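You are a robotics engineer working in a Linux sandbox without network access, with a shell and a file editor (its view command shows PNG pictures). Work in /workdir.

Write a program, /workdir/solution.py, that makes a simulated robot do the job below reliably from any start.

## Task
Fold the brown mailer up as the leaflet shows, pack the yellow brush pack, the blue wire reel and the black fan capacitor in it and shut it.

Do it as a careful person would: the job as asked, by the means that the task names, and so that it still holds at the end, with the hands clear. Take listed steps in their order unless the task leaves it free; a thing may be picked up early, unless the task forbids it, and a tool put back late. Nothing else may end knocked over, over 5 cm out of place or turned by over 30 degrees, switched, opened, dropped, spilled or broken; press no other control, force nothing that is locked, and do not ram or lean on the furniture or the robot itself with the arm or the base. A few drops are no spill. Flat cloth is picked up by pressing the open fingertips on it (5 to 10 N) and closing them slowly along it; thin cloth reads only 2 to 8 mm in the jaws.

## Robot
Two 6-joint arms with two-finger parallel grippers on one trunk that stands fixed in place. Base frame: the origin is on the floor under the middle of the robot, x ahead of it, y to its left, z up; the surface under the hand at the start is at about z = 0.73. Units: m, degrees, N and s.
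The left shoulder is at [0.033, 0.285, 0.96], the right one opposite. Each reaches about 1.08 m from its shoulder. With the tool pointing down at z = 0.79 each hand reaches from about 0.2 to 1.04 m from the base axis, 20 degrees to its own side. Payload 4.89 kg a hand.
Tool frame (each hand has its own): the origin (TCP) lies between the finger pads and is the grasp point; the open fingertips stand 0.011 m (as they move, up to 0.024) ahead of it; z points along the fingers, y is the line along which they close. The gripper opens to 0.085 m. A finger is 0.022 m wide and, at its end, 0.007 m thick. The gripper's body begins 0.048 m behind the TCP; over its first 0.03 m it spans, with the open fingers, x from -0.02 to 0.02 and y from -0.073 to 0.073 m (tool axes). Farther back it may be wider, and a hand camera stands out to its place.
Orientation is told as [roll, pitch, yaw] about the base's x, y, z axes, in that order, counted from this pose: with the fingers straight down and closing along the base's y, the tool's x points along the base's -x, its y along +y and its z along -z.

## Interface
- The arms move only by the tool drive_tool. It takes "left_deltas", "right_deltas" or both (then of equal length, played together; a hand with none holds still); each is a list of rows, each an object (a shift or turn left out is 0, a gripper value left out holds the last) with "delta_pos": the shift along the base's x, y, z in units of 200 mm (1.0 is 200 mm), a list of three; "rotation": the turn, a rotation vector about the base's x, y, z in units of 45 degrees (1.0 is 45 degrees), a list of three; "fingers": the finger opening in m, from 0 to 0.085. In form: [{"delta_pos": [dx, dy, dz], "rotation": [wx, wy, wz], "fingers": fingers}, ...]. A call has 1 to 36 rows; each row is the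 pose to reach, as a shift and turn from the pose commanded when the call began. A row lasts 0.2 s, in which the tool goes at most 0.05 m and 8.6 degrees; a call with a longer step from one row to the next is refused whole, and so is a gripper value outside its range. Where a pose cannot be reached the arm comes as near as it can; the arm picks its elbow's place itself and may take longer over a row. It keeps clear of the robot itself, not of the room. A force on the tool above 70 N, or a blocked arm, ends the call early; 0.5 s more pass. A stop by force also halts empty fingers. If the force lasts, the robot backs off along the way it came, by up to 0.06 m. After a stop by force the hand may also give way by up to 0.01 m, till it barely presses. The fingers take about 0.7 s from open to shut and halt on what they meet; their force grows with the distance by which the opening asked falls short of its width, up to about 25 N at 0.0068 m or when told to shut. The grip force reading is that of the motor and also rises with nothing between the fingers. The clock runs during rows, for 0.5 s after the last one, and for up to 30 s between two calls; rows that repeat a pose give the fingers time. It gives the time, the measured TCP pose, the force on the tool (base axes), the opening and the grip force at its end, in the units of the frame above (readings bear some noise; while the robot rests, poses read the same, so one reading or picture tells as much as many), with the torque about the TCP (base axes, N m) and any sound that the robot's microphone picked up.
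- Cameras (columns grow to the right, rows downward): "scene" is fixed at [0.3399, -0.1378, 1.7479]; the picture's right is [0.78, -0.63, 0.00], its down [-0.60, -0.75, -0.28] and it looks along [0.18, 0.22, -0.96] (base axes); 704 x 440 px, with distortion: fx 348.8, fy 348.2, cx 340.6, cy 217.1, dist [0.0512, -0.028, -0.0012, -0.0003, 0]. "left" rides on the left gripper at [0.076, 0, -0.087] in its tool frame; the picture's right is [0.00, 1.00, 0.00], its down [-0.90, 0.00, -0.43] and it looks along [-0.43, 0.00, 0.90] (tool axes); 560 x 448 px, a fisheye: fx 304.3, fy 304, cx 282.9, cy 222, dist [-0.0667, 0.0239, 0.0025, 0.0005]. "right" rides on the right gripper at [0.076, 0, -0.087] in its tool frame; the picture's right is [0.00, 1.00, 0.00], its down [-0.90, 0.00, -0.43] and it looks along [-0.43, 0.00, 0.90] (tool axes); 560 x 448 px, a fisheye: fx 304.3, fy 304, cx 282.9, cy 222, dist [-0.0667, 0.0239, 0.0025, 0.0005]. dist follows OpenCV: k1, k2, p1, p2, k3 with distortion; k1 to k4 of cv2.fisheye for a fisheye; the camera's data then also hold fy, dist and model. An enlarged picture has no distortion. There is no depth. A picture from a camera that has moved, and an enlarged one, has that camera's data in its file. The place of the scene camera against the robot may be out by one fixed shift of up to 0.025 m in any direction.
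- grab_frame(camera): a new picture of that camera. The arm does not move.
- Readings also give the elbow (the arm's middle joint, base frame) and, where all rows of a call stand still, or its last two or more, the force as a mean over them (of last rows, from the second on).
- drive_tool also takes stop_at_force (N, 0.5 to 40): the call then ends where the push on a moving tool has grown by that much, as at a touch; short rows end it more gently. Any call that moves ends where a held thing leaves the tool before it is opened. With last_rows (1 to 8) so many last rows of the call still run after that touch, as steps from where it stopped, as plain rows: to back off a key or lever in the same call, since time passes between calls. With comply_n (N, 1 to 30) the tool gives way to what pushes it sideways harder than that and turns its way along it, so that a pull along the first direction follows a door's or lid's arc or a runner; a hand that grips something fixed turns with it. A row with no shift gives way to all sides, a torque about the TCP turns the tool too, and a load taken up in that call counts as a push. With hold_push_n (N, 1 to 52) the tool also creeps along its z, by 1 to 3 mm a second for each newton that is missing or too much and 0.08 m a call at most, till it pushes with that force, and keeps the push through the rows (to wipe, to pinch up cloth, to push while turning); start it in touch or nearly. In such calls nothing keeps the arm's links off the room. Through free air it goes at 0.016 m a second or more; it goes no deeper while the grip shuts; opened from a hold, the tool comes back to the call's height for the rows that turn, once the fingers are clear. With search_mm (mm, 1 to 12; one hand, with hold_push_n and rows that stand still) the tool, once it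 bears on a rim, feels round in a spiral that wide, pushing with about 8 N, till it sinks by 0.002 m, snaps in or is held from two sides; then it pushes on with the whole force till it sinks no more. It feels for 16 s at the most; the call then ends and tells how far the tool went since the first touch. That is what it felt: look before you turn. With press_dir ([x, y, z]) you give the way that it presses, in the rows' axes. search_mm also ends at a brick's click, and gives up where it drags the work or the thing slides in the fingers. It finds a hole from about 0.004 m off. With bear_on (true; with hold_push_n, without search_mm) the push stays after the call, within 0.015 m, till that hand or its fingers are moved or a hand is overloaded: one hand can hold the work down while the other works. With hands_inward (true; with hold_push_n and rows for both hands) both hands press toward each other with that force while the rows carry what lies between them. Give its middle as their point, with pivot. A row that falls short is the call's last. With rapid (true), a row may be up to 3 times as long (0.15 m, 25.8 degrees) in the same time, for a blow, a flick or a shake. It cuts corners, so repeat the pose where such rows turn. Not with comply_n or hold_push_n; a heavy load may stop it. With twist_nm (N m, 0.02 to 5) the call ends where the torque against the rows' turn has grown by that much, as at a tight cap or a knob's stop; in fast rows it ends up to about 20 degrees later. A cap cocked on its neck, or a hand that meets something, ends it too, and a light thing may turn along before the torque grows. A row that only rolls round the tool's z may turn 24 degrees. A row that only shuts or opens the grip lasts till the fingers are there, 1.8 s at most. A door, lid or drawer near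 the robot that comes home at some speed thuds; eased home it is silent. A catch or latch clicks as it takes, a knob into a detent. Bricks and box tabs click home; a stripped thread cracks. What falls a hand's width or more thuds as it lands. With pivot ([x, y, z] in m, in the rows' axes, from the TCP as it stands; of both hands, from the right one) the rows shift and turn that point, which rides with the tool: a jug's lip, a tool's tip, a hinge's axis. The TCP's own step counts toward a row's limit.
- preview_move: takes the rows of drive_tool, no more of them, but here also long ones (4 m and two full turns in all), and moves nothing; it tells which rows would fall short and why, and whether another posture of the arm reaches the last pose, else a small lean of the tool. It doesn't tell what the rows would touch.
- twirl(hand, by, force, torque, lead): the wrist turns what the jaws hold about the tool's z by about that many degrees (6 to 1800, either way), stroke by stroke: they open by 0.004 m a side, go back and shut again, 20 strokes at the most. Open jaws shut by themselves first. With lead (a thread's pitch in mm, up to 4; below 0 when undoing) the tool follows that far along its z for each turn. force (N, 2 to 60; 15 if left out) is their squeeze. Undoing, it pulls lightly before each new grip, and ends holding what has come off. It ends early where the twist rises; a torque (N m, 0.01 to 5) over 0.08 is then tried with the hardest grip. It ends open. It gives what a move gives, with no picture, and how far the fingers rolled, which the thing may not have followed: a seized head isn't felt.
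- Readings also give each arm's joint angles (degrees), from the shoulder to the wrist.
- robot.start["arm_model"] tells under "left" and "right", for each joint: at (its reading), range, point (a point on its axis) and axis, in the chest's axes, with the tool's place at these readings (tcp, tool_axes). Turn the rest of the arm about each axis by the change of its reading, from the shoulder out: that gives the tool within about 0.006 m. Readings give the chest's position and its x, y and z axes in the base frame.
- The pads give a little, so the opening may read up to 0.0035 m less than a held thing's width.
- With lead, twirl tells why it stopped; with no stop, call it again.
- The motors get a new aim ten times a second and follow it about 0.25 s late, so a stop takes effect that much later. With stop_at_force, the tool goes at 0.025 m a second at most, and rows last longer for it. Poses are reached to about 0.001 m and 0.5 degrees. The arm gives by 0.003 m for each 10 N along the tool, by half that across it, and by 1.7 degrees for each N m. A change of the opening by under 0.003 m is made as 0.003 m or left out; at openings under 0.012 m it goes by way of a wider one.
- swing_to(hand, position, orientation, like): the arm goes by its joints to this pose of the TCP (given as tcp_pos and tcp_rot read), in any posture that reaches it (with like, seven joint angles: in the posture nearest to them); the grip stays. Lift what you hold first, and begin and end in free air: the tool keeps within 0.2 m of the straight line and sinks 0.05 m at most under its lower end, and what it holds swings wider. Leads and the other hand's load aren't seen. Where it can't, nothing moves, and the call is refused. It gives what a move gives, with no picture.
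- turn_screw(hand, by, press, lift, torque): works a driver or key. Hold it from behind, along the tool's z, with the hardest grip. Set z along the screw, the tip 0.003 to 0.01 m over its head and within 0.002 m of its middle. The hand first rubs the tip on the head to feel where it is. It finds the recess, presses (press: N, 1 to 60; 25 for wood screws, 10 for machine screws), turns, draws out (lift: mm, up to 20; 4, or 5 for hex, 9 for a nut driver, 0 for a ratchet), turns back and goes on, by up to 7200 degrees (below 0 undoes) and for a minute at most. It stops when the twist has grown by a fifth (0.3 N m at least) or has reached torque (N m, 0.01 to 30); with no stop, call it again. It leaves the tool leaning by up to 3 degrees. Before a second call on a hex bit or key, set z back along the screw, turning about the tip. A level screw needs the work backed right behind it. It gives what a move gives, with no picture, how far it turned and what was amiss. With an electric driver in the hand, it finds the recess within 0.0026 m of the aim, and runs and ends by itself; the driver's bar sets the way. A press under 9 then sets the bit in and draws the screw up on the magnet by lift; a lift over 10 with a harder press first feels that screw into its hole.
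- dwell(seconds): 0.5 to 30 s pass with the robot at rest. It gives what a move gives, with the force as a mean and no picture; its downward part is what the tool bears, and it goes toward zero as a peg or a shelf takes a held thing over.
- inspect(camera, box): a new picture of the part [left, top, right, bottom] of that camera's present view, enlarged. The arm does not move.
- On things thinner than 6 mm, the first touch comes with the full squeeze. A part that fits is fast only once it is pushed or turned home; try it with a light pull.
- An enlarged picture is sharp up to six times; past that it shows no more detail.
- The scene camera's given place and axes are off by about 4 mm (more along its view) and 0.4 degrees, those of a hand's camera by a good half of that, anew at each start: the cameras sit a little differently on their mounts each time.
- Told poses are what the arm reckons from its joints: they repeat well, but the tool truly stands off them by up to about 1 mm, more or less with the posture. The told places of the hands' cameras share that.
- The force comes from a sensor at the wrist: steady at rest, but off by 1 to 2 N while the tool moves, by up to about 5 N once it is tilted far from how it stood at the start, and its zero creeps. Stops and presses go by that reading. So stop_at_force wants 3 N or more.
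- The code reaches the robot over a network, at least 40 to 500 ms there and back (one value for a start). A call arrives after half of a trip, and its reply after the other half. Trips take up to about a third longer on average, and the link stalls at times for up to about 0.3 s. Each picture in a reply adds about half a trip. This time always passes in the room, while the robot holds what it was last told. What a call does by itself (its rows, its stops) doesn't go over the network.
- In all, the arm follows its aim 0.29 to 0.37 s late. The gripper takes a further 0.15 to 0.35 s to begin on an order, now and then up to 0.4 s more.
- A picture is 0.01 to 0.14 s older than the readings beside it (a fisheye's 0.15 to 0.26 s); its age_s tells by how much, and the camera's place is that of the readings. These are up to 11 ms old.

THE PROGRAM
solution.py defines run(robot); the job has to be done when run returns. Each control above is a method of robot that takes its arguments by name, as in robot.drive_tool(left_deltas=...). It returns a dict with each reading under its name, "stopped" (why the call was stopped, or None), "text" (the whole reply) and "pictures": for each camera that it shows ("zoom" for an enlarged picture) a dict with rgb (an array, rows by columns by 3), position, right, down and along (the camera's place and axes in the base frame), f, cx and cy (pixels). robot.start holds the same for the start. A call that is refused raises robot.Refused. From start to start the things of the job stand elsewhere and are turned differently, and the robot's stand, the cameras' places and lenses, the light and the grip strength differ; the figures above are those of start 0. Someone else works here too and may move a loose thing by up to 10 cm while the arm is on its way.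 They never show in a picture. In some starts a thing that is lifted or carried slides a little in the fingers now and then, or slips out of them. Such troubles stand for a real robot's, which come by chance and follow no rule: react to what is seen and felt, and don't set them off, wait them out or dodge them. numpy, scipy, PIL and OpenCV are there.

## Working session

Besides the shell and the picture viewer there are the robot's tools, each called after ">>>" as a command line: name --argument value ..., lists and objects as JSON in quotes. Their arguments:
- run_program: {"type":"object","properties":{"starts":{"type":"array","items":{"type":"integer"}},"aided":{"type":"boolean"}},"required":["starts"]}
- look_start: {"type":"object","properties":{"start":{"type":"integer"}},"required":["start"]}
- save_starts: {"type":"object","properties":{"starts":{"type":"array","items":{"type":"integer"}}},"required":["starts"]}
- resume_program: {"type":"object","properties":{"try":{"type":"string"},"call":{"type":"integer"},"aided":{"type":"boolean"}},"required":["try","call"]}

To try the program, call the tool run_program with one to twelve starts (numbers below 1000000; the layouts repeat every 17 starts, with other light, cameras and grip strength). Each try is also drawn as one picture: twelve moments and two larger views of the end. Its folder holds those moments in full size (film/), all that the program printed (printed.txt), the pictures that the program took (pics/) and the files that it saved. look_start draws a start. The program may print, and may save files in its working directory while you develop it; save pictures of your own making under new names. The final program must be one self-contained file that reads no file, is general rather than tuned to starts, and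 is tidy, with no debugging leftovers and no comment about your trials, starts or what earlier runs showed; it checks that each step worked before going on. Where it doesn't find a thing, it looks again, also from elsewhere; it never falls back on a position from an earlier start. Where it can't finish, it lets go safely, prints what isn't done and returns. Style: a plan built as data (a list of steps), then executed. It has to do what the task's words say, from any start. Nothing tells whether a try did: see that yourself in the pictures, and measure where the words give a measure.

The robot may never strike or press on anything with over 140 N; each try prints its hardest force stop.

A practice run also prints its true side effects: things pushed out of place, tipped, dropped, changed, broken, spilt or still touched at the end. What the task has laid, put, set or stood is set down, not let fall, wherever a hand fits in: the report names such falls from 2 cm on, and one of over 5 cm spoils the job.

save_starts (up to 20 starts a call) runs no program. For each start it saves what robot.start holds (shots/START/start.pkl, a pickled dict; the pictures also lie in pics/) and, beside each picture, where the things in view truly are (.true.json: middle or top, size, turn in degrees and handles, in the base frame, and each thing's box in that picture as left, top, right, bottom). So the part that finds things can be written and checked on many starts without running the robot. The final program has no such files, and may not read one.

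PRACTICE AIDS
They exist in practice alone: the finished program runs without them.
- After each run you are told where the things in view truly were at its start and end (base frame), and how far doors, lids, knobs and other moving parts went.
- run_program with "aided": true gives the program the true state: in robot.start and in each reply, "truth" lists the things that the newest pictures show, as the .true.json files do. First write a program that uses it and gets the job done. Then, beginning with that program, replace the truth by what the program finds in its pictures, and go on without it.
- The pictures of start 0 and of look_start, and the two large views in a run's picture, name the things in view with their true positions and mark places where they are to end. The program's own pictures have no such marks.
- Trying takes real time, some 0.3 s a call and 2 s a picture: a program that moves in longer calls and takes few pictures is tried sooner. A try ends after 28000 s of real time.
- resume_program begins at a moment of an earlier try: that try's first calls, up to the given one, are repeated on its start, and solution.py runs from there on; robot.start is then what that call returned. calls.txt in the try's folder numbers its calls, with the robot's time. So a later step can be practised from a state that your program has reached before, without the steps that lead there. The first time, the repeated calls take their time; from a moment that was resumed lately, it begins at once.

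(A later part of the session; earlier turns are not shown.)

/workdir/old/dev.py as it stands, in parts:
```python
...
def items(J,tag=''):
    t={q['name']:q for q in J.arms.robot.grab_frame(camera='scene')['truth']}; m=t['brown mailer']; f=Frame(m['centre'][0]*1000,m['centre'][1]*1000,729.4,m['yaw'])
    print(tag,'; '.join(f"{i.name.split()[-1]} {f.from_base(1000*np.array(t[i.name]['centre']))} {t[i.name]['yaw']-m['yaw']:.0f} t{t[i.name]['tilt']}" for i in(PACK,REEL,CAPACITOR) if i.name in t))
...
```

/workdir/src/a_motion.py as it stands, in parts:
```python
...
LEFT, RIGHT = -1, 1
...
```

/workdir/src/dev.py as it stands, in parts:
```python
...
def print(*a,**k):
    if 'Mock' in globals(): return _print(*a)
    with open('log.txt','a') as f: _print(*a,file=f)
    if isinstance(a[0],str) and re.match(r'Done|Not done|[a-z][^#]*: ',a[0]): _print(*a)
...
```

>>> run_program --starts '[1,4,5,8,10,12,13]' --aided true

```text
start 1: the program ran to its end; ended at 360 s after 166 calls; force stops 0; side effects: none; picture: runs/031_start1/film.png
truly, at the start (base frame, m): brown mailer middle [0.683, 0.056, 0.731], turned -81.0 degrees; yellow brush pack middle [0.644, -0.346, 0.738], turned 118.0 degrees; brown mailer inside top [0.687, 0.057, 0.733], turned -81.0 degrees; blue wire reel middle [0.819, -0.274, 0.738], turned 70.0 degrees; black fan capacitor middle [0.748, 0.376, 0.738], turned 116.0 degrees; brown mailer left front ear middle [0.565, 0.169, 0.731], turned to -0.0 degrees (shut 90.0, open 0.0); brown mailer left wall top middle [0.656, 0.234, 0.731], turned to 0.0 degrees (shut 90.0, open 0.0); brown mailer left outer wall middle [0.662, 0.195, 0.731], turned to 0.0 degrees (shut 90.0, open 0.0); brown mailer left inner wall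 middle [0.65, 0.273, 0.731], turned to 0.0 degrees (shut 90.0, open 0.0); brown mailer front wall middle [0.584, 0.041, 0.731], turned to 0.0 degrees (shut 90.0, open 0.0); brown mailer left back ear middle [0.761, 0.199, 0.731], turned to 0.0 degrees (shut 90.0, open 0.0); brown mailer right front ear middle [0.605, -0.086, 0.731], turned to -0.0 degrees (shut 90.0, open 0.0); brown mailer back wall middle [0.783, 0.072, 0.731], turned to -0.0 degrees (shut 90.0, open 0.0); brown mailer right inner wall middle [0.717, -0.16, 0.731], turned to 0.0 degrees (shut 90.0, open 0.0); brown mailer right wall top middle [0.711, -0.121, 0.731], turned to 0.0 degrees (shut 90.0, open 0.0); brown mailer right outer wall middle [0.705, -0.082, 0.731], turned to 0.0 degrees (shut 90.0, open 0.0)
truly, at the end (base frame, m): brown mailer middle [0.627, 0.001, 0.731], turned -89.0 degrees; yellow brush pack middle [0.644, -0.346, 0.738], turned 118.0 degrees; brown mailer inside top [0.631, 0.001, 0.733], turned -89.0 degrees; blue wire reel middle [0.819, -0.274, 0.738], turned 70.0 degrees; black fan capacitor middle [0.748, 0.376, 0.738], turned 116.0 degrees; brown mailer tuck flap middle [0.775, 0.005, 0.946], turned to 1.1 degrees (shut 90.0, open 0.0); brown mailer right inner wall middle [0.632, -0.18, 0.817], turned to 1.4 degrees (shut 90.0, open 0.0); brown mailer left lid wing middle [0.74, 0.124, 0.857], turned to 0.1 degrees (shut 90.0, open 0.0); brown mailer right lid wing middle [0.745, -0.115, 0.857], turned to 0.9 degrees (shut 90.0, open 0.0); brown mailer left inner wall middle [0.622, 0.193, 0.806], turned to 1.1 degrees (shut 90.0, open 0.0); brown mailer right wall top middle [0.631, -0.154, 0.787], turned to 1.3 degrees (shut 90.0, open 0.0); brown mailer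 lid middle [0.742, 0.004, 0.857], turned to 3.9 degrees (shut 90.0, open 0.0); brown mailer left wall top middle [0.623, 0.164, 0.78], turned to 1.0 degrees (shut 90.0, open 0.0); brown mailer left front ear middle [0.584, 0.1, 0.771], turned to 90.1 degrees (shut 90.0, open 0.0); brown mailer right front ear middle [0.589, -0.1, 0.771], turned to 90.0 degrees (shut 90.0, open 0.0); brown mailer left back ear middle [0.677, 0.102, 0.775], turned to 90.1 degrees (shut 90.0, open 0.0)
truly, parts that move: brown mailer left front ear turns from 90 (shut) to 0 (open) degrees: -0 at the start, -6.7 to 154 on the way, 90.1 at the end; brown mailer left wall top turns from 90 (shut) to 0 (open) degrees: 0 at the start, -0.4 to 7.5 on the way, 1 at the end; brown mailer left outer wall turns from 90 (shut) to 0 (open) degrees: 0 at the start, -0.1 to 90.3 on the way, 39.2 at the end; brown mailer left inner wall turns from 90 (shut) to 0 (open) degrees: 0 at the start, 0 to 6.4 on the way, 1.1 at the end; brown mailer front wall turns from 90 (shut) to 0 (open) degrees: 0 at the start, -5 to 138.3 on the way, 81.2 at the end; brown mailer left back ear turns from 90 (shut) to 0 (open) degrees: 0 at the start, -3.8 to 154.3 on the way, 90.1 at the end; brown mailer right front ear turns from 90 (shut) to 0 (open) degrees: -0 at the start, -6.7 to 153.9 on the way, 90 at the end; brown mailer back wall turns from 90 (shut) to 0 (open) degrees: -0 at the start, -1.1 to 77.3 on the way, 65.9 at the end
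raise the right outer wall: the right outer wall rests at 90 degrees
raise the right outer wall: the right outer wall rests at 90 degrees
raise the right outer wall: the right outer wall rests at 90 degrees
Not done: raise the right outer wall; roll down the right inner wall; roll down the left inner wall; slide the box back from the table's edge; pack the yellow brush pack; pack the blue wire reel; pack the black fan capacitor; fold the right wing; fold the left wing; fold the tuck; shut the lid

start 4: the program ran to its end; ended at 350 s after 164 calls; force stops 0; side effects: none; picture: runs/031_start4/film.png
truly, at the start (base frame, m): brown mailer middle [0.53, 0.081, 0.731], turned -90.0 degrees; yellow brush pack middle [0.509, -0.268, 0.738], turned -179.0 degrees; brown mailer inside top [0.534, 0.081, 0.733], turned -90.0 degrees; blue wire reel middle [0.604, -0.215, 0.738], turned -136.0 degrees; black fan capacitor middle [0.59, 0.395, 0.738], turned 106.0 degrees; brown mailer right inner wall middle [0.531, -0.138, 0.731], turned to 0.0 degrees (shut 90.0, open 0.0); brown mailer right back ear middle [0.63, -0.047, 0.731], turned to 0.0 degrees (shut 90.0, open 0.0); brown mailer right wall top middle [0.531, -0.099, 0.731], turned to 0.0 degrees (shut 90.0, open 0.0); brown mailer right lid wing middle [0.73, -0.037, 0.731], turned to 0.0 degrees (shut 90.0, open 0.0); brown mailer right outer wall middle [0.531, -0.059, 0.731], turned to 0.0 degrees (shut 90.0, open 0.0); brown mailer left outer wall middle [0.529, 0.221, 0.731], turned to 0.0 degrees (shut 90.0, open 0.0); brown mailer left wall top middle [0.529, 0.261, 0.731], turned to 0.0 degrees (shut 90.0, open 0.0); brown mailer left front ear middle [0.43, 0.21, 0.731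], turned to -0.0 degrees (shut 90.0, open 0.0); brown mailer left inner wall middle [0.529, 0.3, 0.731], turned to 0.0 degrees (shut 90.0, open 0.0); brown mailer left back ear middle [0.628, 0.211, 0.731], turned to 0.0 degrees (shut 90.0, open 0.0); brown mailer front wall middle [0.429, 0.081, 0.731], turned to 0.0 degrees (shut 90.0, open 0.0)
truly, at the end (base frame, m): brown mailer middle [0.421, 0.049, 0.731], turned -90.0 degrees; yellow brush pack middle [0.509, -0.268, 0.738], turned -179.0 degrees; brown mailer inside top [0.425, 0.049, 0.733], turned -90.0 degrees; blue wire reel middle [0.604, -0.215, 0.738], turned -136.0 degrees; black fan capacitor middle [0.59, 0.395, 0.738], turned 106.0 degrees; brown mailer tuck flap middle [0.574, 0.049, 0.944], turned to 1.1 degrees (shut 90.0, open 0.0); brown mailer right inner wall middle [0.421, -0.133, 0.817], turned to 1.3 degrees (shut 90.0, open 0.0); brown mailer right lid wing middle [0.539, -0.07, 0.856], turned to 0.9 degrees (shut 90.0, open 0.0); brown mailer left lid wing middle [0.539, 0.169, 0.856], turned to 0.0 degrees (shut 90.0, open 0.0); brown mailer left inner wall middle [0.42, 0.241, 0.805], turned to 1.1 degrees (shut 90.0, open 0.0); brown mailer right wall top middle [0.421, -0.107, 0.787], turned to 1.3 degrees (shut 90.0, open 0.0); brown mailer lid middle [0.539, 0.049, 0.855], turned to 4.2 degrees (shut 90.0, open 0.0); brown mailer left wall top middle [0.42, 0.212, 0.78], turned to 1.0 degrees (shut 90.0, open 0.0); brown mailer left front ear middle [0.38, 0.148, 0.77], turned to 90.6 degrees (shut 90.0, open 0.0); brown mailer right front ear middle [0.381, -0.051, 0.77], turned to 90.2 degrees (shut 90.0, open 0.0); brown mailer left back ear middle [0.474, 0.149, 0.776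], turned to 89.3 degrees (shut 90.0, open 0.0)
truly, parts that move: brown mailer right inner wall turns from 90 (shut) to 0 (open) degrees: 0 at the start, -1.2 to 7.1 on the way, 1.3 at the end; brown mailer right back ear turns from 90 (shut) to 0 (open) degrees: 0 at the start, -1.1 to 153.9 on the way, 90.7 at the end; brown mailer right wall top turns from 90 (shut) to 0 (open) degrees: 0 at the start, -1 to 8.4 on the way, 1.3 at the end; brown mailer right lid wing turns from 90 (shut) to 0 (open) degrees: 0 at the start, 0 to 1.1 on the way, 0.9 at the end; brown mailer right outer wall turns from 90 (shut) to 0 (open) degrees: 0 at the start, -0.6 to 90.3 on the way, 90.3 at the end; brown mailer left outer wall turns from 90 (shut) to 0 (open) degrees: 0 at the start, -0.1 to 90.4 on the way, 39 at the end; brown mailer left wall top turns from 90 (shut) to 0 (open) degrees: 0 at the start, -0.4 to 7.8 on the way, 1 at the end; brown mailer left front ear turns from 90 (shut) to 0 (open) degrees: -0 at the start, -8.8 to 155.5 on the way, 90.6 at the end
raise the right outer wall: the right outer wall rests at 90 degrees
raise the right outer wall: the right outer wall rests at 90 degrees
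raise the right outer wall: the right outer wall rests at 90 degrees
Not done: raise the right outer wall; roll down the right inner wall; roll down the left inner wall; slide the box back from the table's edge; pack the yellow brush pack; pack the blue wire reel; pack the black fan capacitor; fold the right wing; fold the left wing; fold the tuck; shut the lid

start 5: the program ran to its end; ended at 391 s after 186 calls; force stops 0; side effects: none; picture: runs/031_start5/film.png
truly, at the start (base frame, m): brown mailer middle [0.611, -0.004, 0.731], turned -76.0 degrees; yellow brush pack middle [0.665, -0.382, 0.738], turned -13.0 degrees; brown mailer inside top [0.615, -0.003, 0.733], turned -76.0 degrees; blue wire reel middle [0.771, -0.325, 0.738], turned 22.0 degrees; black fan capacitor middle [0.721, 0.313, 0.738], turned 35.0 degrees; brown mailer right inner wall middle [0.664, -0.216, 0.731], turned to 0.0 degrees (shut 90.0, open 0.0); brown mailer left outer wall middle [0.577, 0.132, 0.731], turned to 0.0 degrees (shut 90.0, open 0.0); brown mailer left wall top middle [0.568, 0.171, 0.731], turned to 0.0 degrees (shut 90.0, open 0.0); brown mailer left inner wall middle [0.558, 0.209, 0.731], turned to 0.0 degrees (shut 90.0, open 0.0); brown mailer left front ear middle [0.484, 0.097, 0.731], turned to -0.0 degrees (shut 90.0, open 0.0); brown mailer right wall top middle [0.655, -0.178, 0.731], turned to 0.0 degrees (shut 90.0, open 0.0); brown mailer right front ear middle [0.546, -0.153, 0.731], turned to -0.0 degrees (shut 90.0, open 0.0); brown mailer left back ear middle [0.676, 0.146, 0.731], turned to 0.0 degrees (shut 90.0, open 0.0); brown mailer right outer wall middle [0.645, -0.139, 0.731], turned to 0.0 degrees (shut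 90.0, open 0.0); brown mailer front wall middle [0.514, -0.028, 0.731], turned to 0.0 degrees (shut 90.0, open 0.0); brown mailer back wall middle [0.709, 0.021, 0.731], turned to -0.0 degrees (shut 90.0, open 0.0)
truly, at the end (base frame, m): brown mailer middle [0.574, 0.002, 0.731], turned -87.0 degrees; yellow brush pack middle [0.665, -0.382, 0.738], turned -13.0 degrees; brown mailer inside top [0.578, 0.003, 0.733], turned -87.0 degrees; blue wire reel middle [0.771, -0.325, 0.738], turned 22.0 degrees; black fan capacitor middle [0.721, 0.313, 0.738], turned 35.0 degrees; brown mailer tuck flap middle [0.723, 0.009, 0.946], turned to 1.2 degrees (shut 90.0, open 0.0); brown mailer right inner wall middle [0.582, -0.178, 0.817], turned to 1.3 degrees (shut 90.0, open 0.0); brown mailer right lid wing middle [0.696, -0.112, 0.857], turned to 0.7 degrees (shut 90.0, open 0.0); brown mailer left lid wing middle [0.686, 0.127, 0.857], turned to 0.0 degrees (shut 90.0, open 0.0); brown mailer left inner wall middle [0.566, 0.194, 0.806], turned to 1.1 degrees (shut 90.0, open 0.0); brown mailer right wall top middle [0.581, -0.153, 0.787], turned to 1.3 degrees (shut 90.0, open 0.0); brown mailer lid middle [0.691, 0.008, 0.856], turned to 4.5 degrees (shut 90.0, open 0.0); brown mailer left wall top middle [0.567, 0.165, 0.78], turned to 1.1 degrees (shut 90.0, open 0.0); brown mailer right front ear middle [0.538, -0.099, 0.771], turned to 90.0 degrees (shut 90.0, open 0.0); brown mailer left front ear middle [0.529, 0.1, 0.771], turned to 90.7 degrees (shut 90.0, open 0.0); brown mailer right back ear middle [0.631, -0.095, 0.776], turned to 90.9 degrees (shut 90.0, open 0.0)
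truly, parts that move: brown mailer right inner wall turns from 90 (shut) to 0 (open) degrees: 0 at the start, -0.9 to 6.5 on the way, 1.3 at the end; brown mailer left outer wall turns from 90 (shut) to 0 (open) degrees: 0 at the start, -0.1 to 90.4 on the way, 39.1 at the end; brown mailer left wall top turns from 90 (shut) to 0 (open) degrees: 0 at the start, -0.4 to 7.4 on the way, 1.1 at the end; brown mailer left inner wall turns from 90 (shut) to 0 (open) degrees: 0 at the start, 0 to 6.3 on the way, 1.1 at the end; brown mailer left front ear turns from 90 (shut) to 0 (open) degrees: -0 at the start, -6.9 to 155.1 on the way, 90.7 at the end; brown mailer right wall top turns from 90 (shut) to 0 (open) degrees: 0 at the start, -0.7 to 7.7 on the way, 1.3 at the end; brown mailer right front ear turns from 90 (shut) to 0 (open) degrees: -0 at the start, -6.9 to 153.4 on the way, 90 at the end; brown mailer left back ear turns from 90 (shut) to 0 (open) degrees: 0 at the start, -3.6 to 153.6 on the way, 89.7 at the end
raise the right outer wall: the right outer wall rests at 90 degrees
raise the right outer wall: the right outer wall rests at 90 degrees
raise the right outer wall: the right outer wall rests at 90 degrees
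Not done: raise the right outer wall; roll down the right inner wall; roll down the left inner wall; slide the box back from the table's edge; pack the yellow brush pack; pack the blue wire reel; pack the black fan capacitor; fold the right wing; fold the left wing; fold the tuck; shut the lid

start 8: the program ran to its end; ended at 398 s after 207 calls; force stops 0; side effects: none; picture: runs/031_start8/film.png
truly, at the start (base frame, m): brown mailer middle [0.588, 0.027, 0.731], turned -49.0 degrees; yellow brush pack middle [0.529, -0.339, 0.738], turned 105.0 degrees; brown mailer inside top [0.591, 0.03, 0.733], turned -49.0 degrees; blue wire reel middle [0.651, -0.346, 0.738], turned -121.0 degrees; black fan capacitor middle [0.563, 0.289, 0.738], turned 34.0 degrees; brown mailer left back ear middle [0.578, 0.19, 0.731], turned to 0.0 degrees (shut 90.0, open 0.0); brown mailer left lid wing middle [0.66, 0.249, 0.731], turned to 0.0 degrees (shut 90.0, open 0.0); brown mailer right inner wall middle [0.733, -0.137, 0.731], turned to 0.0 degrees (shut 90.0, open 0.0); brown mailer right front ear middle [0.599, -0.135, 0.731], turned to -0.0 degrees (shut 90.0, open 0.0); brown mailer back wall middle [0.664, 0.094, 0.731], turned to -0.0 degrees (shut 90.0, open 0.0); brown mailer right wall top middle [0.707, -0.108, 0.731], turned to 0.0 degrees (shut 90.0, open 0.0); brown mailer lid middle [0.738, 0.159, 0.731], turned to 0.0 degrees (shut 90.0, open 0.0); brown mailer left outer wall middle [0.496, 0.133, 0.731], turned to 0.0 degrees (shut 90.0, open 0.0); brown mailer right outer wall middle [0.681, -0.078, 0.731], turned to 0.0 degrees (shut 90.0, open 0.0); brown mailer left wall top middle [0.47, 0.163, 0.731], turned to 0.0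 degrees (shut 90.0, open 0.0); brown mailer left inner wall middle [0.444, 0.192, 0.731], turned to 0.0 degrees (shut 90.0, open 0.0)
truly, at the end (base frame, m): brown mailer middle [0.491, -0.009, 0.731], turned -90.0 degrees; yellow brush pack middle [0.529, -0.339, 0.738], turned 105.0 degrees; brown mailer inside top [0.495, -0.009, 0.733], turned -90.0 degrees; blue wire reel middle [0.651, -0.346, 0.738], turned -121.0 degrees; black fan capacitor middle [0.563, 0.289, 0.738], turned 34.0 degrees; brown mailer tuck flap middle [0.643, -0.008, 0.945], turned to 1.2 degrees (shut 90.0, open 0.0); brown mailer right inner wall middle [0.492, -0.19, 0.817], turned to 1.3 degrees (shut 90.0, open 0.0); brown mailer left lid wing middle [0.608, 0.112, 0.856], turned to 0.0 degrees (shut 90.0, open 0.0); brown mailer right lid wing middle [0.61, -0.127, 0.856], turned to 0.5 degrees (shut 90.0, open 0.0); brown mailer left inner wall middle [0.49, 0.184, 0.805], turned to 1.1 degrees (shut 90.0, open 0.0); brown mailer right wall top middle [0.492, -0.164, 0.787], turned to 1.3 degrees (shut 90.0, open 0.0); brown mailer lid middle [0.609, -0.008, 0.856], turned to 4.1 degrees (shut 90.0, open 0.0); brown mailer left wall top middle [0.49, 0.154, 0.78], turned to 1.1 degrees (shut 90.0, open 0.0); brown mailer left front ear middle [0.449, 0.091, 0.771], turned to 89.8 degrees (shut 90.0, open 0.0); brown mailer right front ear middle [0.451, -0.109, 0.771], turned to 89.7 degrees (shut 90.0, open 0.0); brown mailer left back ear middle [0.543, 0.092, 0.776], turned to 89.5 degrees (shut 90.0, open 0.0)
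truly, parts that move: brown mailer left back ear turns from 90 (shut) to 0 (open) degrees: 0 at the start, -4 to 153.5 on the way, 89.5 at the end; brown mailer left lid wing turns from 90 (shut) to 0 (open) degrees: 0 at the start, 0 to 0 on the way, 0 at the end; brown mailer right inner wall turns from 90 (shut) to 0 (open) degrees: 0 at the start, -1.3 to 6.6 on the way, 1.3 at the end; brown mailer right front ear turns from 90 (shut) to 0 (open) degrees: -0 at the start, -7.6 to 153.1 on the way, 89.7 at the end; brown mailer back wall turns from 90 (shut) to 0 (open) degrees: -0 at the start, -1 to 76.6 on the way, 64.7 at the end; brown mailer right wall top turns from 90 (shut) to 0 (open) degrees: 0 at the start, -1.1 to 7.9 on the way, 1.3 at the end; brown mailer lid turns from 90 (shut) to 0 (open) degrees: 0 at the start, 0 to 17.2 on the way, 4.1 at the end; brown mailer left outer wall turns from 90 (shut) to 0 (open) degrees: 0 at the start, -0.1 to 90.3 on the way, 39 at the end
raise the right outer wall: the right outer wall rests at 90 degrees
raise the right outer wall: the right outer wall rests at 90 degrees
raise the right outer wall: the right outer wall rests at 90 degrees
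Not done: raise the right outer wall; roll down the right inner wall; roll down the left inner wall; slide the box back from the table's edge; pack the yellow brush pack; pack the blue wire reel; pack the black fan capacitor; fold the right wing; fold the left wing; fold the tuck; shut the lid

start 10: the program ran to its end; ended at 407 s after 209 calls; force stops 0; side effects: none; picture: runs/031_start10/film.png
truly, at the start (base frame, m): brown mailer middle [0.639, 0.03, 0.731], turned -58.0 degrees; yellow brush pack middle [0.553, -0.37, 0.738], turned 121.0 degrees; brown mailer inside top [0.642, 0.032, 0.733], turned -58.0 degrees; blue wire reel middle [0.683, -0.349, 0.738], turned -57.0 degrees; black fan capacitor middle [0.612, 0.301, 0.738], turned -101.0 degrees; brown mailer left wall top middle [0.544, 0.182, 0.731], turned to 0.0 degrees (shut 90.0, open 0.0); brown mailer left outer wall middle [0.565, 0.149, 0.731], turned to 0.0 degrees (shut 90.0, open 0.0); brown mailer left inner wall middle [0.523, 0.216, 0.731], turned to 0.0 degrees (shut 90.0, open 0.0); brown mailer left front ear middle [0.487, 0.087, 0.731], turned to -0.0 degrees (shut 90.0, open 0.0); brown mailer left back ear middle [0.655, 0.192, 0.731], turned to 0.0 degrees (shut 90.0, open 0.0); brown mailer right front ear middle [0.623, -0.132, 0.731], turned to -0.0 degrees (shut 90.0, open 0.0); brown mailer front wall middle [0.554, -0.023, 0.731], turned to 0.0 degrees (shut 90.0, open 0.0); brown mailer back wall middle [0.724, 0.083, 0.731], turned to -0.0 degrees (shut 90.0, open 0.0); brown mailer left lid wing middle [0.745, 0.237, 0.731], turned to 0.0 degrees (shut 90.0, open 0.0); brown mailer right inner wall middle [0.755, -0.156, 0.731],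 turned to 0.0 degrees (shut 90.0, open 0.0); brown mailer right wall top middle [0.734, -0.122, 0.731], turned to 0.0 degrees (shut 90.0, open 0.0)
truly, at the end (base frame, m): brown mailer middle [0.539, 0.002, 0.731], turned -89.0 degrees; yellow brush pack middle [0.553, -0.37, 0.738], turned 121.0 degrees; brown mailer inside top [0.543, 0.002, 0.733], turned -89.0 degrees; blue wire reel middle [0.683, -0.349, 0.738], turned -57.0 degrees; black fan capacitor middle [0.612, 0.301, 0.738], turned -101.0 degrees; brown mailer tuck flap middle [0.686, 0.005, 0.946], turned to 1.2 degrees (shut 90.0, open 0.0); brown mailer right inner wall middle [0.543, -0.18, 0.817], turned to 1.3 degrees (shut 90.0, open 0.0); brown mailer right lid wing middle [0.657, -0.115, 0.857], turned to 0.7 degrees (shut 90.0, open 0.0); brown mailer left lid wing middle [0.652, 0.124, 0.857], turned to 0.0 degrees (shut 90.0, open 0.0); brown mailer left inner wall middle [0.535, 0.195, 0.804], turned to 1.1 degrees (shut 90.0, open 0.0); brown mailer right wall top middle [0.542, -0.154, 0.787], turned to 1.3 degrees (shut 90.0, open 0.0); brown mailer lid middle [0.654, 0.004, 0.857], turned to 4.8 degrees (shut 90.0, open 0.0); brown mailer left wall top middle [0.535, 0.165, 0.779], turned to 1.0 degrees (shut 90.0, open 0.0); brown mailer right front ear middle [0.5, -0.099, 0.771], turned to 90.3 degrees (shut 90.0, open 0.0); brown mailer left front ear middle [0.496, 0.101, 0.771], turned to 89.9 degrees (shut 90.0, open 0.0); brown mailer right back ear middle [0.593, -0.097, 0.776], turned to 90.2 degrees (shut 90.0, open 0.0)
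truly, parts that move: brown mailer left wall top turns from 90 (shut) to 0 (open) degrees: 0 at the start, -0.4 to 8.1 on the way, 1 at the end; brown mailer left outer wall turns from 90 (shut) to 0 (open) degrees: 0 at the start, -0.1 to 90.3 on the way, 38.3 at the end; brown mailer left inner wall turns from 90 (shut) to 0 (open) degrees: 0 at the start, -0.1 to 6.8 on the way, 1.1 at the end; brown mailer left front ear turns from 90 (shut) to 0 (open) degrees: -0 at the start, -6.9 to 154.6 on the way, 89.9 at the end; brown mailer left back ear turns from 90 (shut) to 0 (open) degrees: 0 at the start, -3.5 to 154.8 on the way, 90.1 at the end; brown mailer right front ear turns from 90 (shut) to 0 (open) degrees: -0 at the start, -6.9 to 154.9 on the way, 90.3 at the end; brown mailer front wall turns from 90 (shut) to 0 (open) degrees: 0 at the start, -5.1 to 138.4 on the way, 81 at the end; brown mailer back wall turns from 90 (shut) to 0 (open) degrees: -0 at the start, -1.1 to 76.6 on the way, 65.3 at the end
raise the right outer wall: the right outer wall rests at 90 degrees
raise the right outer wall: the right outer wall rests at 90 degrees
raise the right outer wall: the right outer wall rests at 90 degrees
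Not done: raise the right outer wall; roll down the right inner wall; roll down the left inner wall; slide the box back from the table's edge; pack the yellow brush pack; pack the blue wire reel; pack the black fan capacitor; fold the right wing; fold the left wing; fold the tuck; shut the lid

start 12: the program ran to its end; ended at 413 s after 178 calls; force stops 0; side effects: none; picture: runs/031_start12/film.png
truly, at the start (base frame, m): brown mailer middle [0.596, -0.042, 0.731], turned -74.0 degrees; yellow brush pack middle [0.544, -0.395, 0.738], turned 166.0 degrees; brown mailer inside top [0.6, -0.041, 0.733], turned -74.0 degrees; blue wire reel middle [0.695, -0.379, 0.738], turned 114.0 degrees; black fan capacitor middle [0.574, 0.334, 0.738], turned 114.0 degrees; brown mailer left inner wall middle [0.535, 0.169, 0.731], turned to 0.0 degrees (shut 90.0, open 0.0); brown mailer left wall top middle [0.546, 0.131, 0.731], turned to 0.0 degrees (shut 90.0, open 0.0); brown mailer left outer wall middle [0.557, 0.093, 0.731], turned to 0.0 degrees (shut 90.0, open 0.0); brown mailer left front ear middle [0.465, 0.054, 0.731], turned to -0.0 degrees (shut 90.0, open 0.0); brown mailer left back ear middle [0.655, 0.11, 0.731], turned to 0.0 degrees (shut 90.0, open 0.0); brown mailer right inner wall middle [0.657, -0.252, 0.731], turned to 0.0 degrees (shut 90.0, open 0.0); brown mailer right wall top middle [0.646, -0.215, 0.731], turned to 0.0 degrees (shut 90.0, open 0.0); brown mailer right front ear middle [0.536, -0.193, 0.731], turned to -0.0 degrees (shut 90.0, open 0.0); brown mailer right outer wall middle [0.635, -0.176, 0.731], turned to 0.0 degrees (shut 90.0, open 0.0); brown mailer left lid wing middle [0.755, 0.129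, 0.731], turned to 0.0 degrees (shut 90.0, open 0.0); brown mailer front wall middle [0.5, -0.07, 0.731], turned to 0.0 degrees (shut 90.0, open 0.0)
truly, at the end (base frame, m): brown mailer middle [0.464, 0.004, 0.731], turned -88.0 degrees; yellow brush pack middle [0.544, -0.395, 0.738], turned 166.0 degrees; brown mailer inside top [0.468, 0.004, 0.733], turned -88.0 degrees; blue wire reel middle [0.695, -0.379, 0.738], turned 114.0 degrees; black fan capacitor middle [0.574, 0.334, 0.738], turned 114.0 degrees; brown mailer tuck flap middle [0.613, 0.009, 0.946], turned to 1.2 degrees (shut 90.0, open 0.0); brown mailer right inner wall middle [0.471, -0.177, 0.817], turned to 1.3 degrees (shut 90.0, open 0.0); brown mailer right lid wing middle [0.585, -0.111, 0.856], turned to 0.1 degrees (shut 90.0, open 0.0); brown mailer left lid wing middle [0.577, 0.128, 0.856], turned to 0.0 degrees (shut 90.0, open 0.0); brown mailer left inner wall middle [0.457, 0.195, 0.807], turned to 1.1 degrees (shut 90.0, open 0.0); brown mailer right wall top middle [0.47, -0.152, 0.787], turned to 1.3 degrees (shut 90.0, open 0.0); brown mailer lid middle [0.581, 0.008, 0.856], turned to 4.9 degrees (shut 90.0, open 0.0); brown mailer left wall top middle [0.458, 0.166, 0.781], turned to 1.1 degrees (shut 90.0, open 0.0); brown mailer left front ear middle [0.421, 0.102, 0.77], turned to 90.3 degrees (shut 90.0, open 0.0); brown mailer right front ear middle [0.428, -0.097, 0.77], turned to 90.0 degrees (shut 90.0, open 0.0); brown mailer left back ear middle [0.513, 0.106, 0.776], turned to 90.1 degrees (shut 90.0, open 0.0)
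truly, parts that move: brown mailer left inner wall turns from 90 (shut) to 0 (open) degrees: 0 at the start, 0 to 6.5 on the way, 1.1 at the end; brown mailer left wall top turns from 90 (shut) to 0 (open) degrees: 0 at the start, -0.5 to 7.6 on the way, 1.1 at the end; brown mailer left outer wall turns from 90 (shut) to 0 (open) degrees: 0 at the start, -0.1 to 90.3 on the way, 39.9 at the end; brown mailer left front ear turns from 90 (shut) to 0 (open) degrees: -0 at the start, -10.9 to 155.6 on the way, 90.3 at the end; brown mailer left back ear turns from 90 (shut) to 0 (open) degrees: 0 at the start, -3.6 to 153.9 on the way, 90.1 at the end; brown mailer right inner wall turns from 90 (shut) to 0 (open) degrees: 0 at the start, -3.2 to 7 on the way, 1.3 at the end; brown mailer right wall top turns from 90 (shut) to 0 (open) degrees: 0 at the start, -2.7 to 8.3 on the way, 1.3 at the end; brown mailer right front ear turns from 90 (shut) to 0 (open) degrees: -0 at the start, -10.9 to 153.5 on the way, 90 at the end
raise the right outer wall: the right outer wall rests at 90 degrees
raise the right outer wall: the right outer wall rests at 90 degrees
raise the right outer wall: the right outer wall rests at 90 degrees
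Not done: raise the right outer wall; roll down the right inner wall; roll down the left inner wall; slide the box back from the table's edge; pack the yellow brush pack; pack the blue wire reel; pack the black fan capacitor; fold the right wing; fold the left wing; fold the tuck; shut the lid

start 13: the program ran to its end; ended at 389 s after 198 calls; force stops 0; side effects: none; picture: runs/031_start13/film.png
truly, at the start (base frame, m): brown mailer middle [0.702, 0.02, 0.731], turned -121.0 degrees; yellow brush pack middle [0.625, -0.351, 0.738], turned 98.0 degrees; brown mailer inside top [0.706, 0.018, 0.733], turned -121.0 degrees; blue wire reel middle [0.789, -0.322, 0.738], turned -100.0 degrees; black fan capacitor middle [0.7, 0.34, 0.738], turned -21.0 degrees; brown mailer left front ear middle [0.684, 0.182, 0.731], turned to -0.0 degrees (shut 90.0, open 0.0); brown mailer left wall top middle [0.796, 0.174, 0.731], turned to 0.0 degrees (shut 90.0, open 0.0); brown mailer left outer wall middle [0.775, 0.14, 0.731], turned to 0.0 degrees (shut 90.0, open 0.0); brown mailer left inner wall middle [0.816, 0.208, 0.731], turned to 0.0 degrees (shut 90.0, open 0.0); brown mailer front wall middle [0.616, 0.073, 0.731], turned to 0.0 degrees (shut 90.0, open 0.0); brown mailer right inner wall middle [0.588, -0.167, 0.731], turned to 0.0 degrees (shut 90.0, open 0.0); brown mailer right wall top middle [0.609, -0.133, 0.731], turned to 0.0 degrees (shut 90.0, open 0.0); brown mailer left back ear middle [0.854, 0.079, 0.731], turned to 0.0 degrees (shut 90.0, open 0.0); brown mailer right back ear middle [0.72, -0.141, 0.731], turned to 0.0 degrees (shut 90.0, open 0.0); brown mailer right outer wall middle [0.629, -0.099, 0.731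], turned to 0.0 degrees (shut 90.0, open 0.0); brown mailer right lid wing middle [0.811, -0.186, 0.731], turned to 0.0 degrees (shut 90.0, open 0.0)
truly, at the end (base frame, m): brown mailer middle [0.588, 0.003, 0.731], turned -90.0 degrees; yellow brush pack middle [0.625, -0.351, 0.738], turned 98.0 degrees; brown mailer inside top [0.592, 0.003, 0.733], turned -90.0 degrees; blue wire reel middle [0.789, -0.322, 0.738], turned -100.0 degrees; black fan capacitor middle [0.7, 0.34, 0.738], turned -21.0 degrees; brown mailer tuck flap middle [0.741, 0.003, 0.944], turned to 1.1 degrees (shut 90.0, open 0.0); brown mailer right inner wall middle [0.588, -0.179, 0.816], turned to 1.3 degrees (shut 90.0, open 0.0); brown mailer left lid wing middle [0.706, 0.122, 0.856], turned to 0.1 degrees (shut 90.0, open 0.0); brown mailer right lid wing middle [0.706, -0.117, 0.856], turned to 0.9 degrees (shut 90.0, open 0.0); brown mailer left inner wall middle [0.588, 0.195, 0.806], turned to 1.1 degrees (shut 90.0, open 0.0); brown mailer right wall top middle [0.588, -0.153, 0.787], turned to 1.3 degrees (shut 90.0, open 0.0); brown mailer lid middle [0.706, 0.003, 0.855], turned to 4.1 degrees (shut 90.0, open 0.0); brown mailer left wall top middle [0.588, 0.166, 0.78], turned to 1.1 degrees (shut 90.0, open 0.0); brown mailer left front ear middle [0.547, 0.103, 0.77], turned to 89.6 degrees (shut 90.0, open 0.0); brown mailer right front ear middle [0.547, -0.097, 0.77], turned to 89.5 degrees (shut 90.0, open 0.0); brown mailer left back ear middle [0.641, 0.103, 0.776], turned to 90.6 degrees (shut 90.0, open 0.0)
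truly, parts that move: brown mailer left front ear turns from 90 (shut) to 0 (open) degrees: -0 at the start, -8.5 to 155.5 on the way, 89.6 at the end; brown mailer left wall top turns from 90 (shut) to 0 (open) degrees: 0 at the start, -0.5 to 8.4 on the way, 1.1 at the end; brown mailer left outer wall turns from 90 (shut) to 0 (open) degrees: 0 at the start, -0.1 to 90.3 on the way, 39.1 at the end; brown mailer left inner wall turns from 90 (shut) to 0 (open) degrees: 0 at the start, 0 to 7 on the way, 1.1 at the end; brown mailer front wall turns from 90 (shut) to 0 (open) degrees: 0 at the start, -4.8 to 139.2 on the way, 81.8 at the end; brown mailer right inner wall turns from 90 (shut) to 0 (open) degrees: 0 at the start, -2 to 6.2 on the way, 1.3 at the end; brown mailer right wall top turns from 90 (shut) to 0 (open) degrees: 0 at the start, -1.8 to 7.3 on the way, 1.3 at the end; brown mailer left back ear turns from 90 (shut) to 0 (open) degrees: 0 at the start, -3.7 to 155.2 on the way, 90.6 at the end
raise the right outer wall: the right outer wall rests at 90 degrees
raise the right outer wall: the right outer wall rests at 90 degrees
raise the right outer wall: the right outer wall rests at 90 degrees
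Not done: raise the right outer wall; roll down the right inner wall; roll down the left inner wall; slide the box back from the table's edge; pack the yellow brush pack; pack the blue wire reel; pack the black fan capacitor; fold the right wing; fold the left wing; fold the tuck; shut the lid
```

```bash
cd /workdir && mkdir -p see && cat > see/data.py <<'EOF'
import pickle,cv2,numpy as np,glob,os
RUNS={int(p.split('start')[1]):p for p in sorted(glob.glob('/workdir/runs/03[01]_start*'))}
def load(s):
    L=pickle.load(open((RUNS[s] if isinstance(s,int) else s)+'/looks.pkl','rb'))
    for l in L: l['picture']['rgb']=cv2.imdecode(l['picture']['png'],1)
    return L
def sheet(name,ims,cols,scale=1):
    ims=[cv2.resize(i,None,fx=scale,fy=scale,interpolation=cv2.INTER_AREA) if scale!=1 else i for i in ims]
    while len(ims)%cols: ims.append(np.zeros_like(ims[0]))
    cv2.imwrite(name,np.vstack([np.hstack(ims[i:i+cols]) for i in range(0,len(ims),cols)])[...,::-1])
EOF
cd see; python3 - <<'EOF'
from data import *
L=load(1)
for i,l in enumerate(L): print(i,l['camera'],l['call'],l.get('tag',''),end=' | ')
print({k:v for k,v in L[0]['picture'].items() if k not in('png','rgb')})
print(L[0]['truth'][:2]); print([t for t in L[-1]['truth'] if 'wall' in t['name']][0])
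tags=[i for i,l in enumerate(L) if l.get('tag')]
idx=[0,1,2,3,4,5]+[tags[k]+j for k in (3,6,9) for j in(-1,0)]
sheet('/workdir/m1.png',[L[i]['picture']['rgb'] for i in idx],4,0.75)
EOF
cat ../vis.py; cat /tmp/lay.py
```

```text
0 left 2  | 1 right 3  | 2 left 5  | 3 right 6 FIND THE BLANK | 4 left 13  | 5 right 14  | 6 left 16  | 7 right 17  | 8 left 19  | 9 right 20  | 10 left 22  | 11 right 23 SURVEY THE TABLE | 12 left 32  | 13 right 33  | 14 left 41  | 15 right 42  | 16 left 44  | 17 right 45 SLIDE THE BLANK TO THE TABLE'S EDGE | 18 left 63  | 19 right 64 RAISE THE BACK WALL | 20 left 74  | 21 right 75 RAISE THE FRONT WALL | 22 left 87  | 23 right 88 TURN IN THE RIGHT EARS | 24 left 101  | 25 right 102 TURN IN THE LEFT EARS | 26 left 114  | 27 right 115 RAISE THE LEFT OUTER WALL | 28 left 128  | 29 right 129 TROUBLE | 30 left 131  | 31 right 132  | 32 left 145  | 33 right 146 TROUBLE | 34 left 148  | 35 right 149  | 36 left 162  | 37 right 163 TROUBLE | {'position': array([0.4628, 0.2279, 1.1831]), 'right': array([ 0.867 ,  0.4982, -0.0081]), 'down': array([ 0.3142, -0.5341,  0.7849]), 'along': array([ 0.3867, -0.683 , -0.6196]), 'f': 304.3, 'cx': 282.9, 'cy': 222.0, 'fy': 304.0, 'dist': array([-0.0667,  0.0239,  0.0025,  0.0005]), 'model': 'fisheye', 'age_s': 0.182}
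[{'name': 'brown mailer', 'centre': [0.683, 0.056, 0.731], 'size': [0.206, 0.128, 0.003], 'yaw': -81.0, 'tilt': 0, 'foot_top_z': [0.73, 0.733]}, {'name': 'yellow brush pack', 'centre': [0.644, -0.346, 0.738], 'size': [0.04, 0.07, 0.016], 'yaw': 118.0, 'tilt': 0, 'foot_top_z': [0.73, 0.746]}]
{'name': 'brown mailer right inner wall', 'centre': [0.632, -0.18, 0.817], 'handles': [[0.632, -0.198, 0.839]], 'moves': 'turns', 'axis': [-1.0, -0.03, 0.0], 'pivot': [0.631, -0.156, 0.79], 'now': 1.4, 'shut_open': [90.0, 0.0]}
import numpy as np, cv2
def project(p, X):
    d=np.asarray(X,float)-p['position']
    x=d@p['right']; y=d@p['down']; z=d@p['along']
    m=p.get('model'); f=p['f']; fy=p.get('fy',f)
    if m=='fisheye':
        r=np.hypot(x,y); th=np.arctan2(r,z); k=p['dist']; t2=th*th
        s=th*(1+t2*(k[0]+t2*(k[1]+t2*(k[2]+t2*k[3]))))/np.maximum(r,1e-9)
        a,b=x*s,y*s
    else:
        z=np.maximum(z,1e-3); a,b=x/z,y/z
        if m=='radial':
            k1,k2,p1,p2,k3=p['dist']; r2=a*a+b*b; g=1+r2*(k1+r2*(k2+r2*k3))
            a,b=a*g+2*p1*a*b+p2*(r2+2*a*a), b*g+p1*(r2+2*b*b)+2*p2*a*b
    return np.stack([f*a+p['cx'],fy*b+p['cy']],-1)
def ortho(p,c,yaw,z,ur,vr,res):
    u=np.arange(ur[0],ur[1],res); v=np.arange(vr[1],vr[0],-res)
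    U,V=np.meshgrid(u,v); a=np.radians(yaw)
    X=np.stack([c[0]+U*np.cos(a)-V*np.sin(a),c[1]+U*np.sin(a)+V*np.cos(a),np.full_like(U,z)],-1)
    q=project(p,X).astype(np.float32)
    h,w=p['rgb'].shape[:2]
    ok=(q[...,0]>1)&(q[...,0]<w-2)&(q[...,1]>1)&(q[...,1]<h-2)
    return cv2.remap(p['rgb'],q[...,0],q[...,1],cv2.INTER_CUBIC),ok
import sys; sys.path.insert(0,'/workdir')
import numpy as np,pickle,cv2,json,glob
from vis import *
ims=[]
for s in range(17):
    st=pickle.load(open(f'shots/{s}/start.pkl','rb')); p=st['pictures']['scene']; p={k:(np.array(v) if isinstance(v,list) else v) for k,v in p.items()}
    im,ok=ortho(p,(0,0),-90,0.73,(-0.75,0.75),(0.15,1.2),0.004); im[~ok]=0
    g=cv2.GaussianBlur(im.astype(np.float32),(0,0),0.7); ch=g/(g.sum(2,keepdims=True)+20)
    d=np.abs(ch[4:]-ch[:-4]).sum(2); pr=np.quantile(d[:,40:-40],0.55,axis=1); xs=1.2-0.004*(np.arange(len(pr))+2); m=(xs>0.28)&(xs<0.65); xe=xs[m][pr[m].argmax()]
    seen={}
    for f in glob.glob(f'shots/{s}/pics/*.true.json'):
        for t in json.load(open(f))['things']: seen[t['name']]=t
    print(s,'xe %.3f'%xe,' '.join(f"{n.split()[-1]}({1000*(seen[n]['centre'][0]-xe):.0f},{1000*seen[n]['centre'][1]:.0f},{seen[n].get('yaw'):.0f})" for n in('brown mailer','yellow brush pack','blue wire reel','black fan capacitor') if n in seen),seen['brown mailer']['foot_top_z'],np.round(p['position'],2),round(p['f']))
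    r=int((1.2-xe)/0.004); im[r,::6]=(0,255,0); cv2.putText(im,str(s),(3,20),0,0.7,(255,255,0),2); ims.append(im)
ims+=[ims[0]*0]*3
cv2.imwrite('m1.png',np.vstack([np.hstack(ims[i:i+5]) for i in range(0,20,5)])[...,::-1])
```

View /workdir/m1.png

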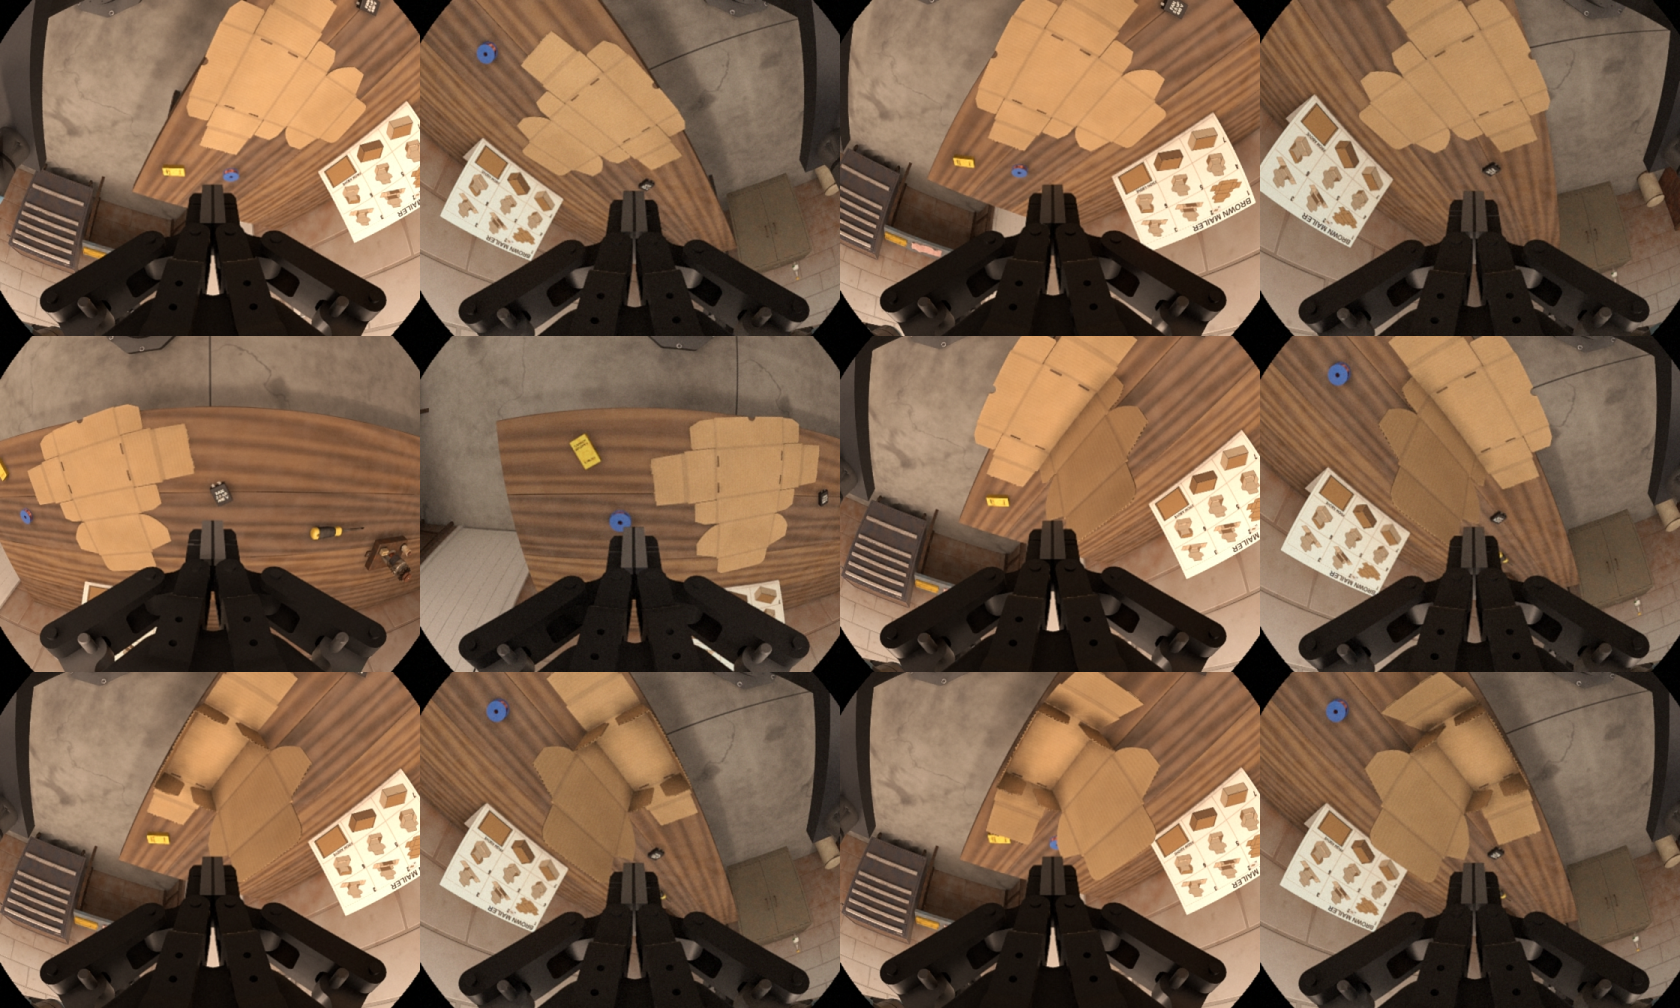

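```bash
cd /workdir/see; python3 - <<'EOF'
from data import *
ims=[]
for s in range(17):
    L=load(s); i=[i for i,l in enumerate(L) if l.get('tag')=='RAISE THE LEFT OUTER WALL'][0]
    im=L[i]['picture']['rgb'][:320,60:500].copy(); cv2.putText(im,str(s),(3,20),0,0.7,(255,255,0),2); ims.append(im)
sheet('/workdir/m1.png',ims[:16],4,1)
EOF
```

```text
(no output)
```

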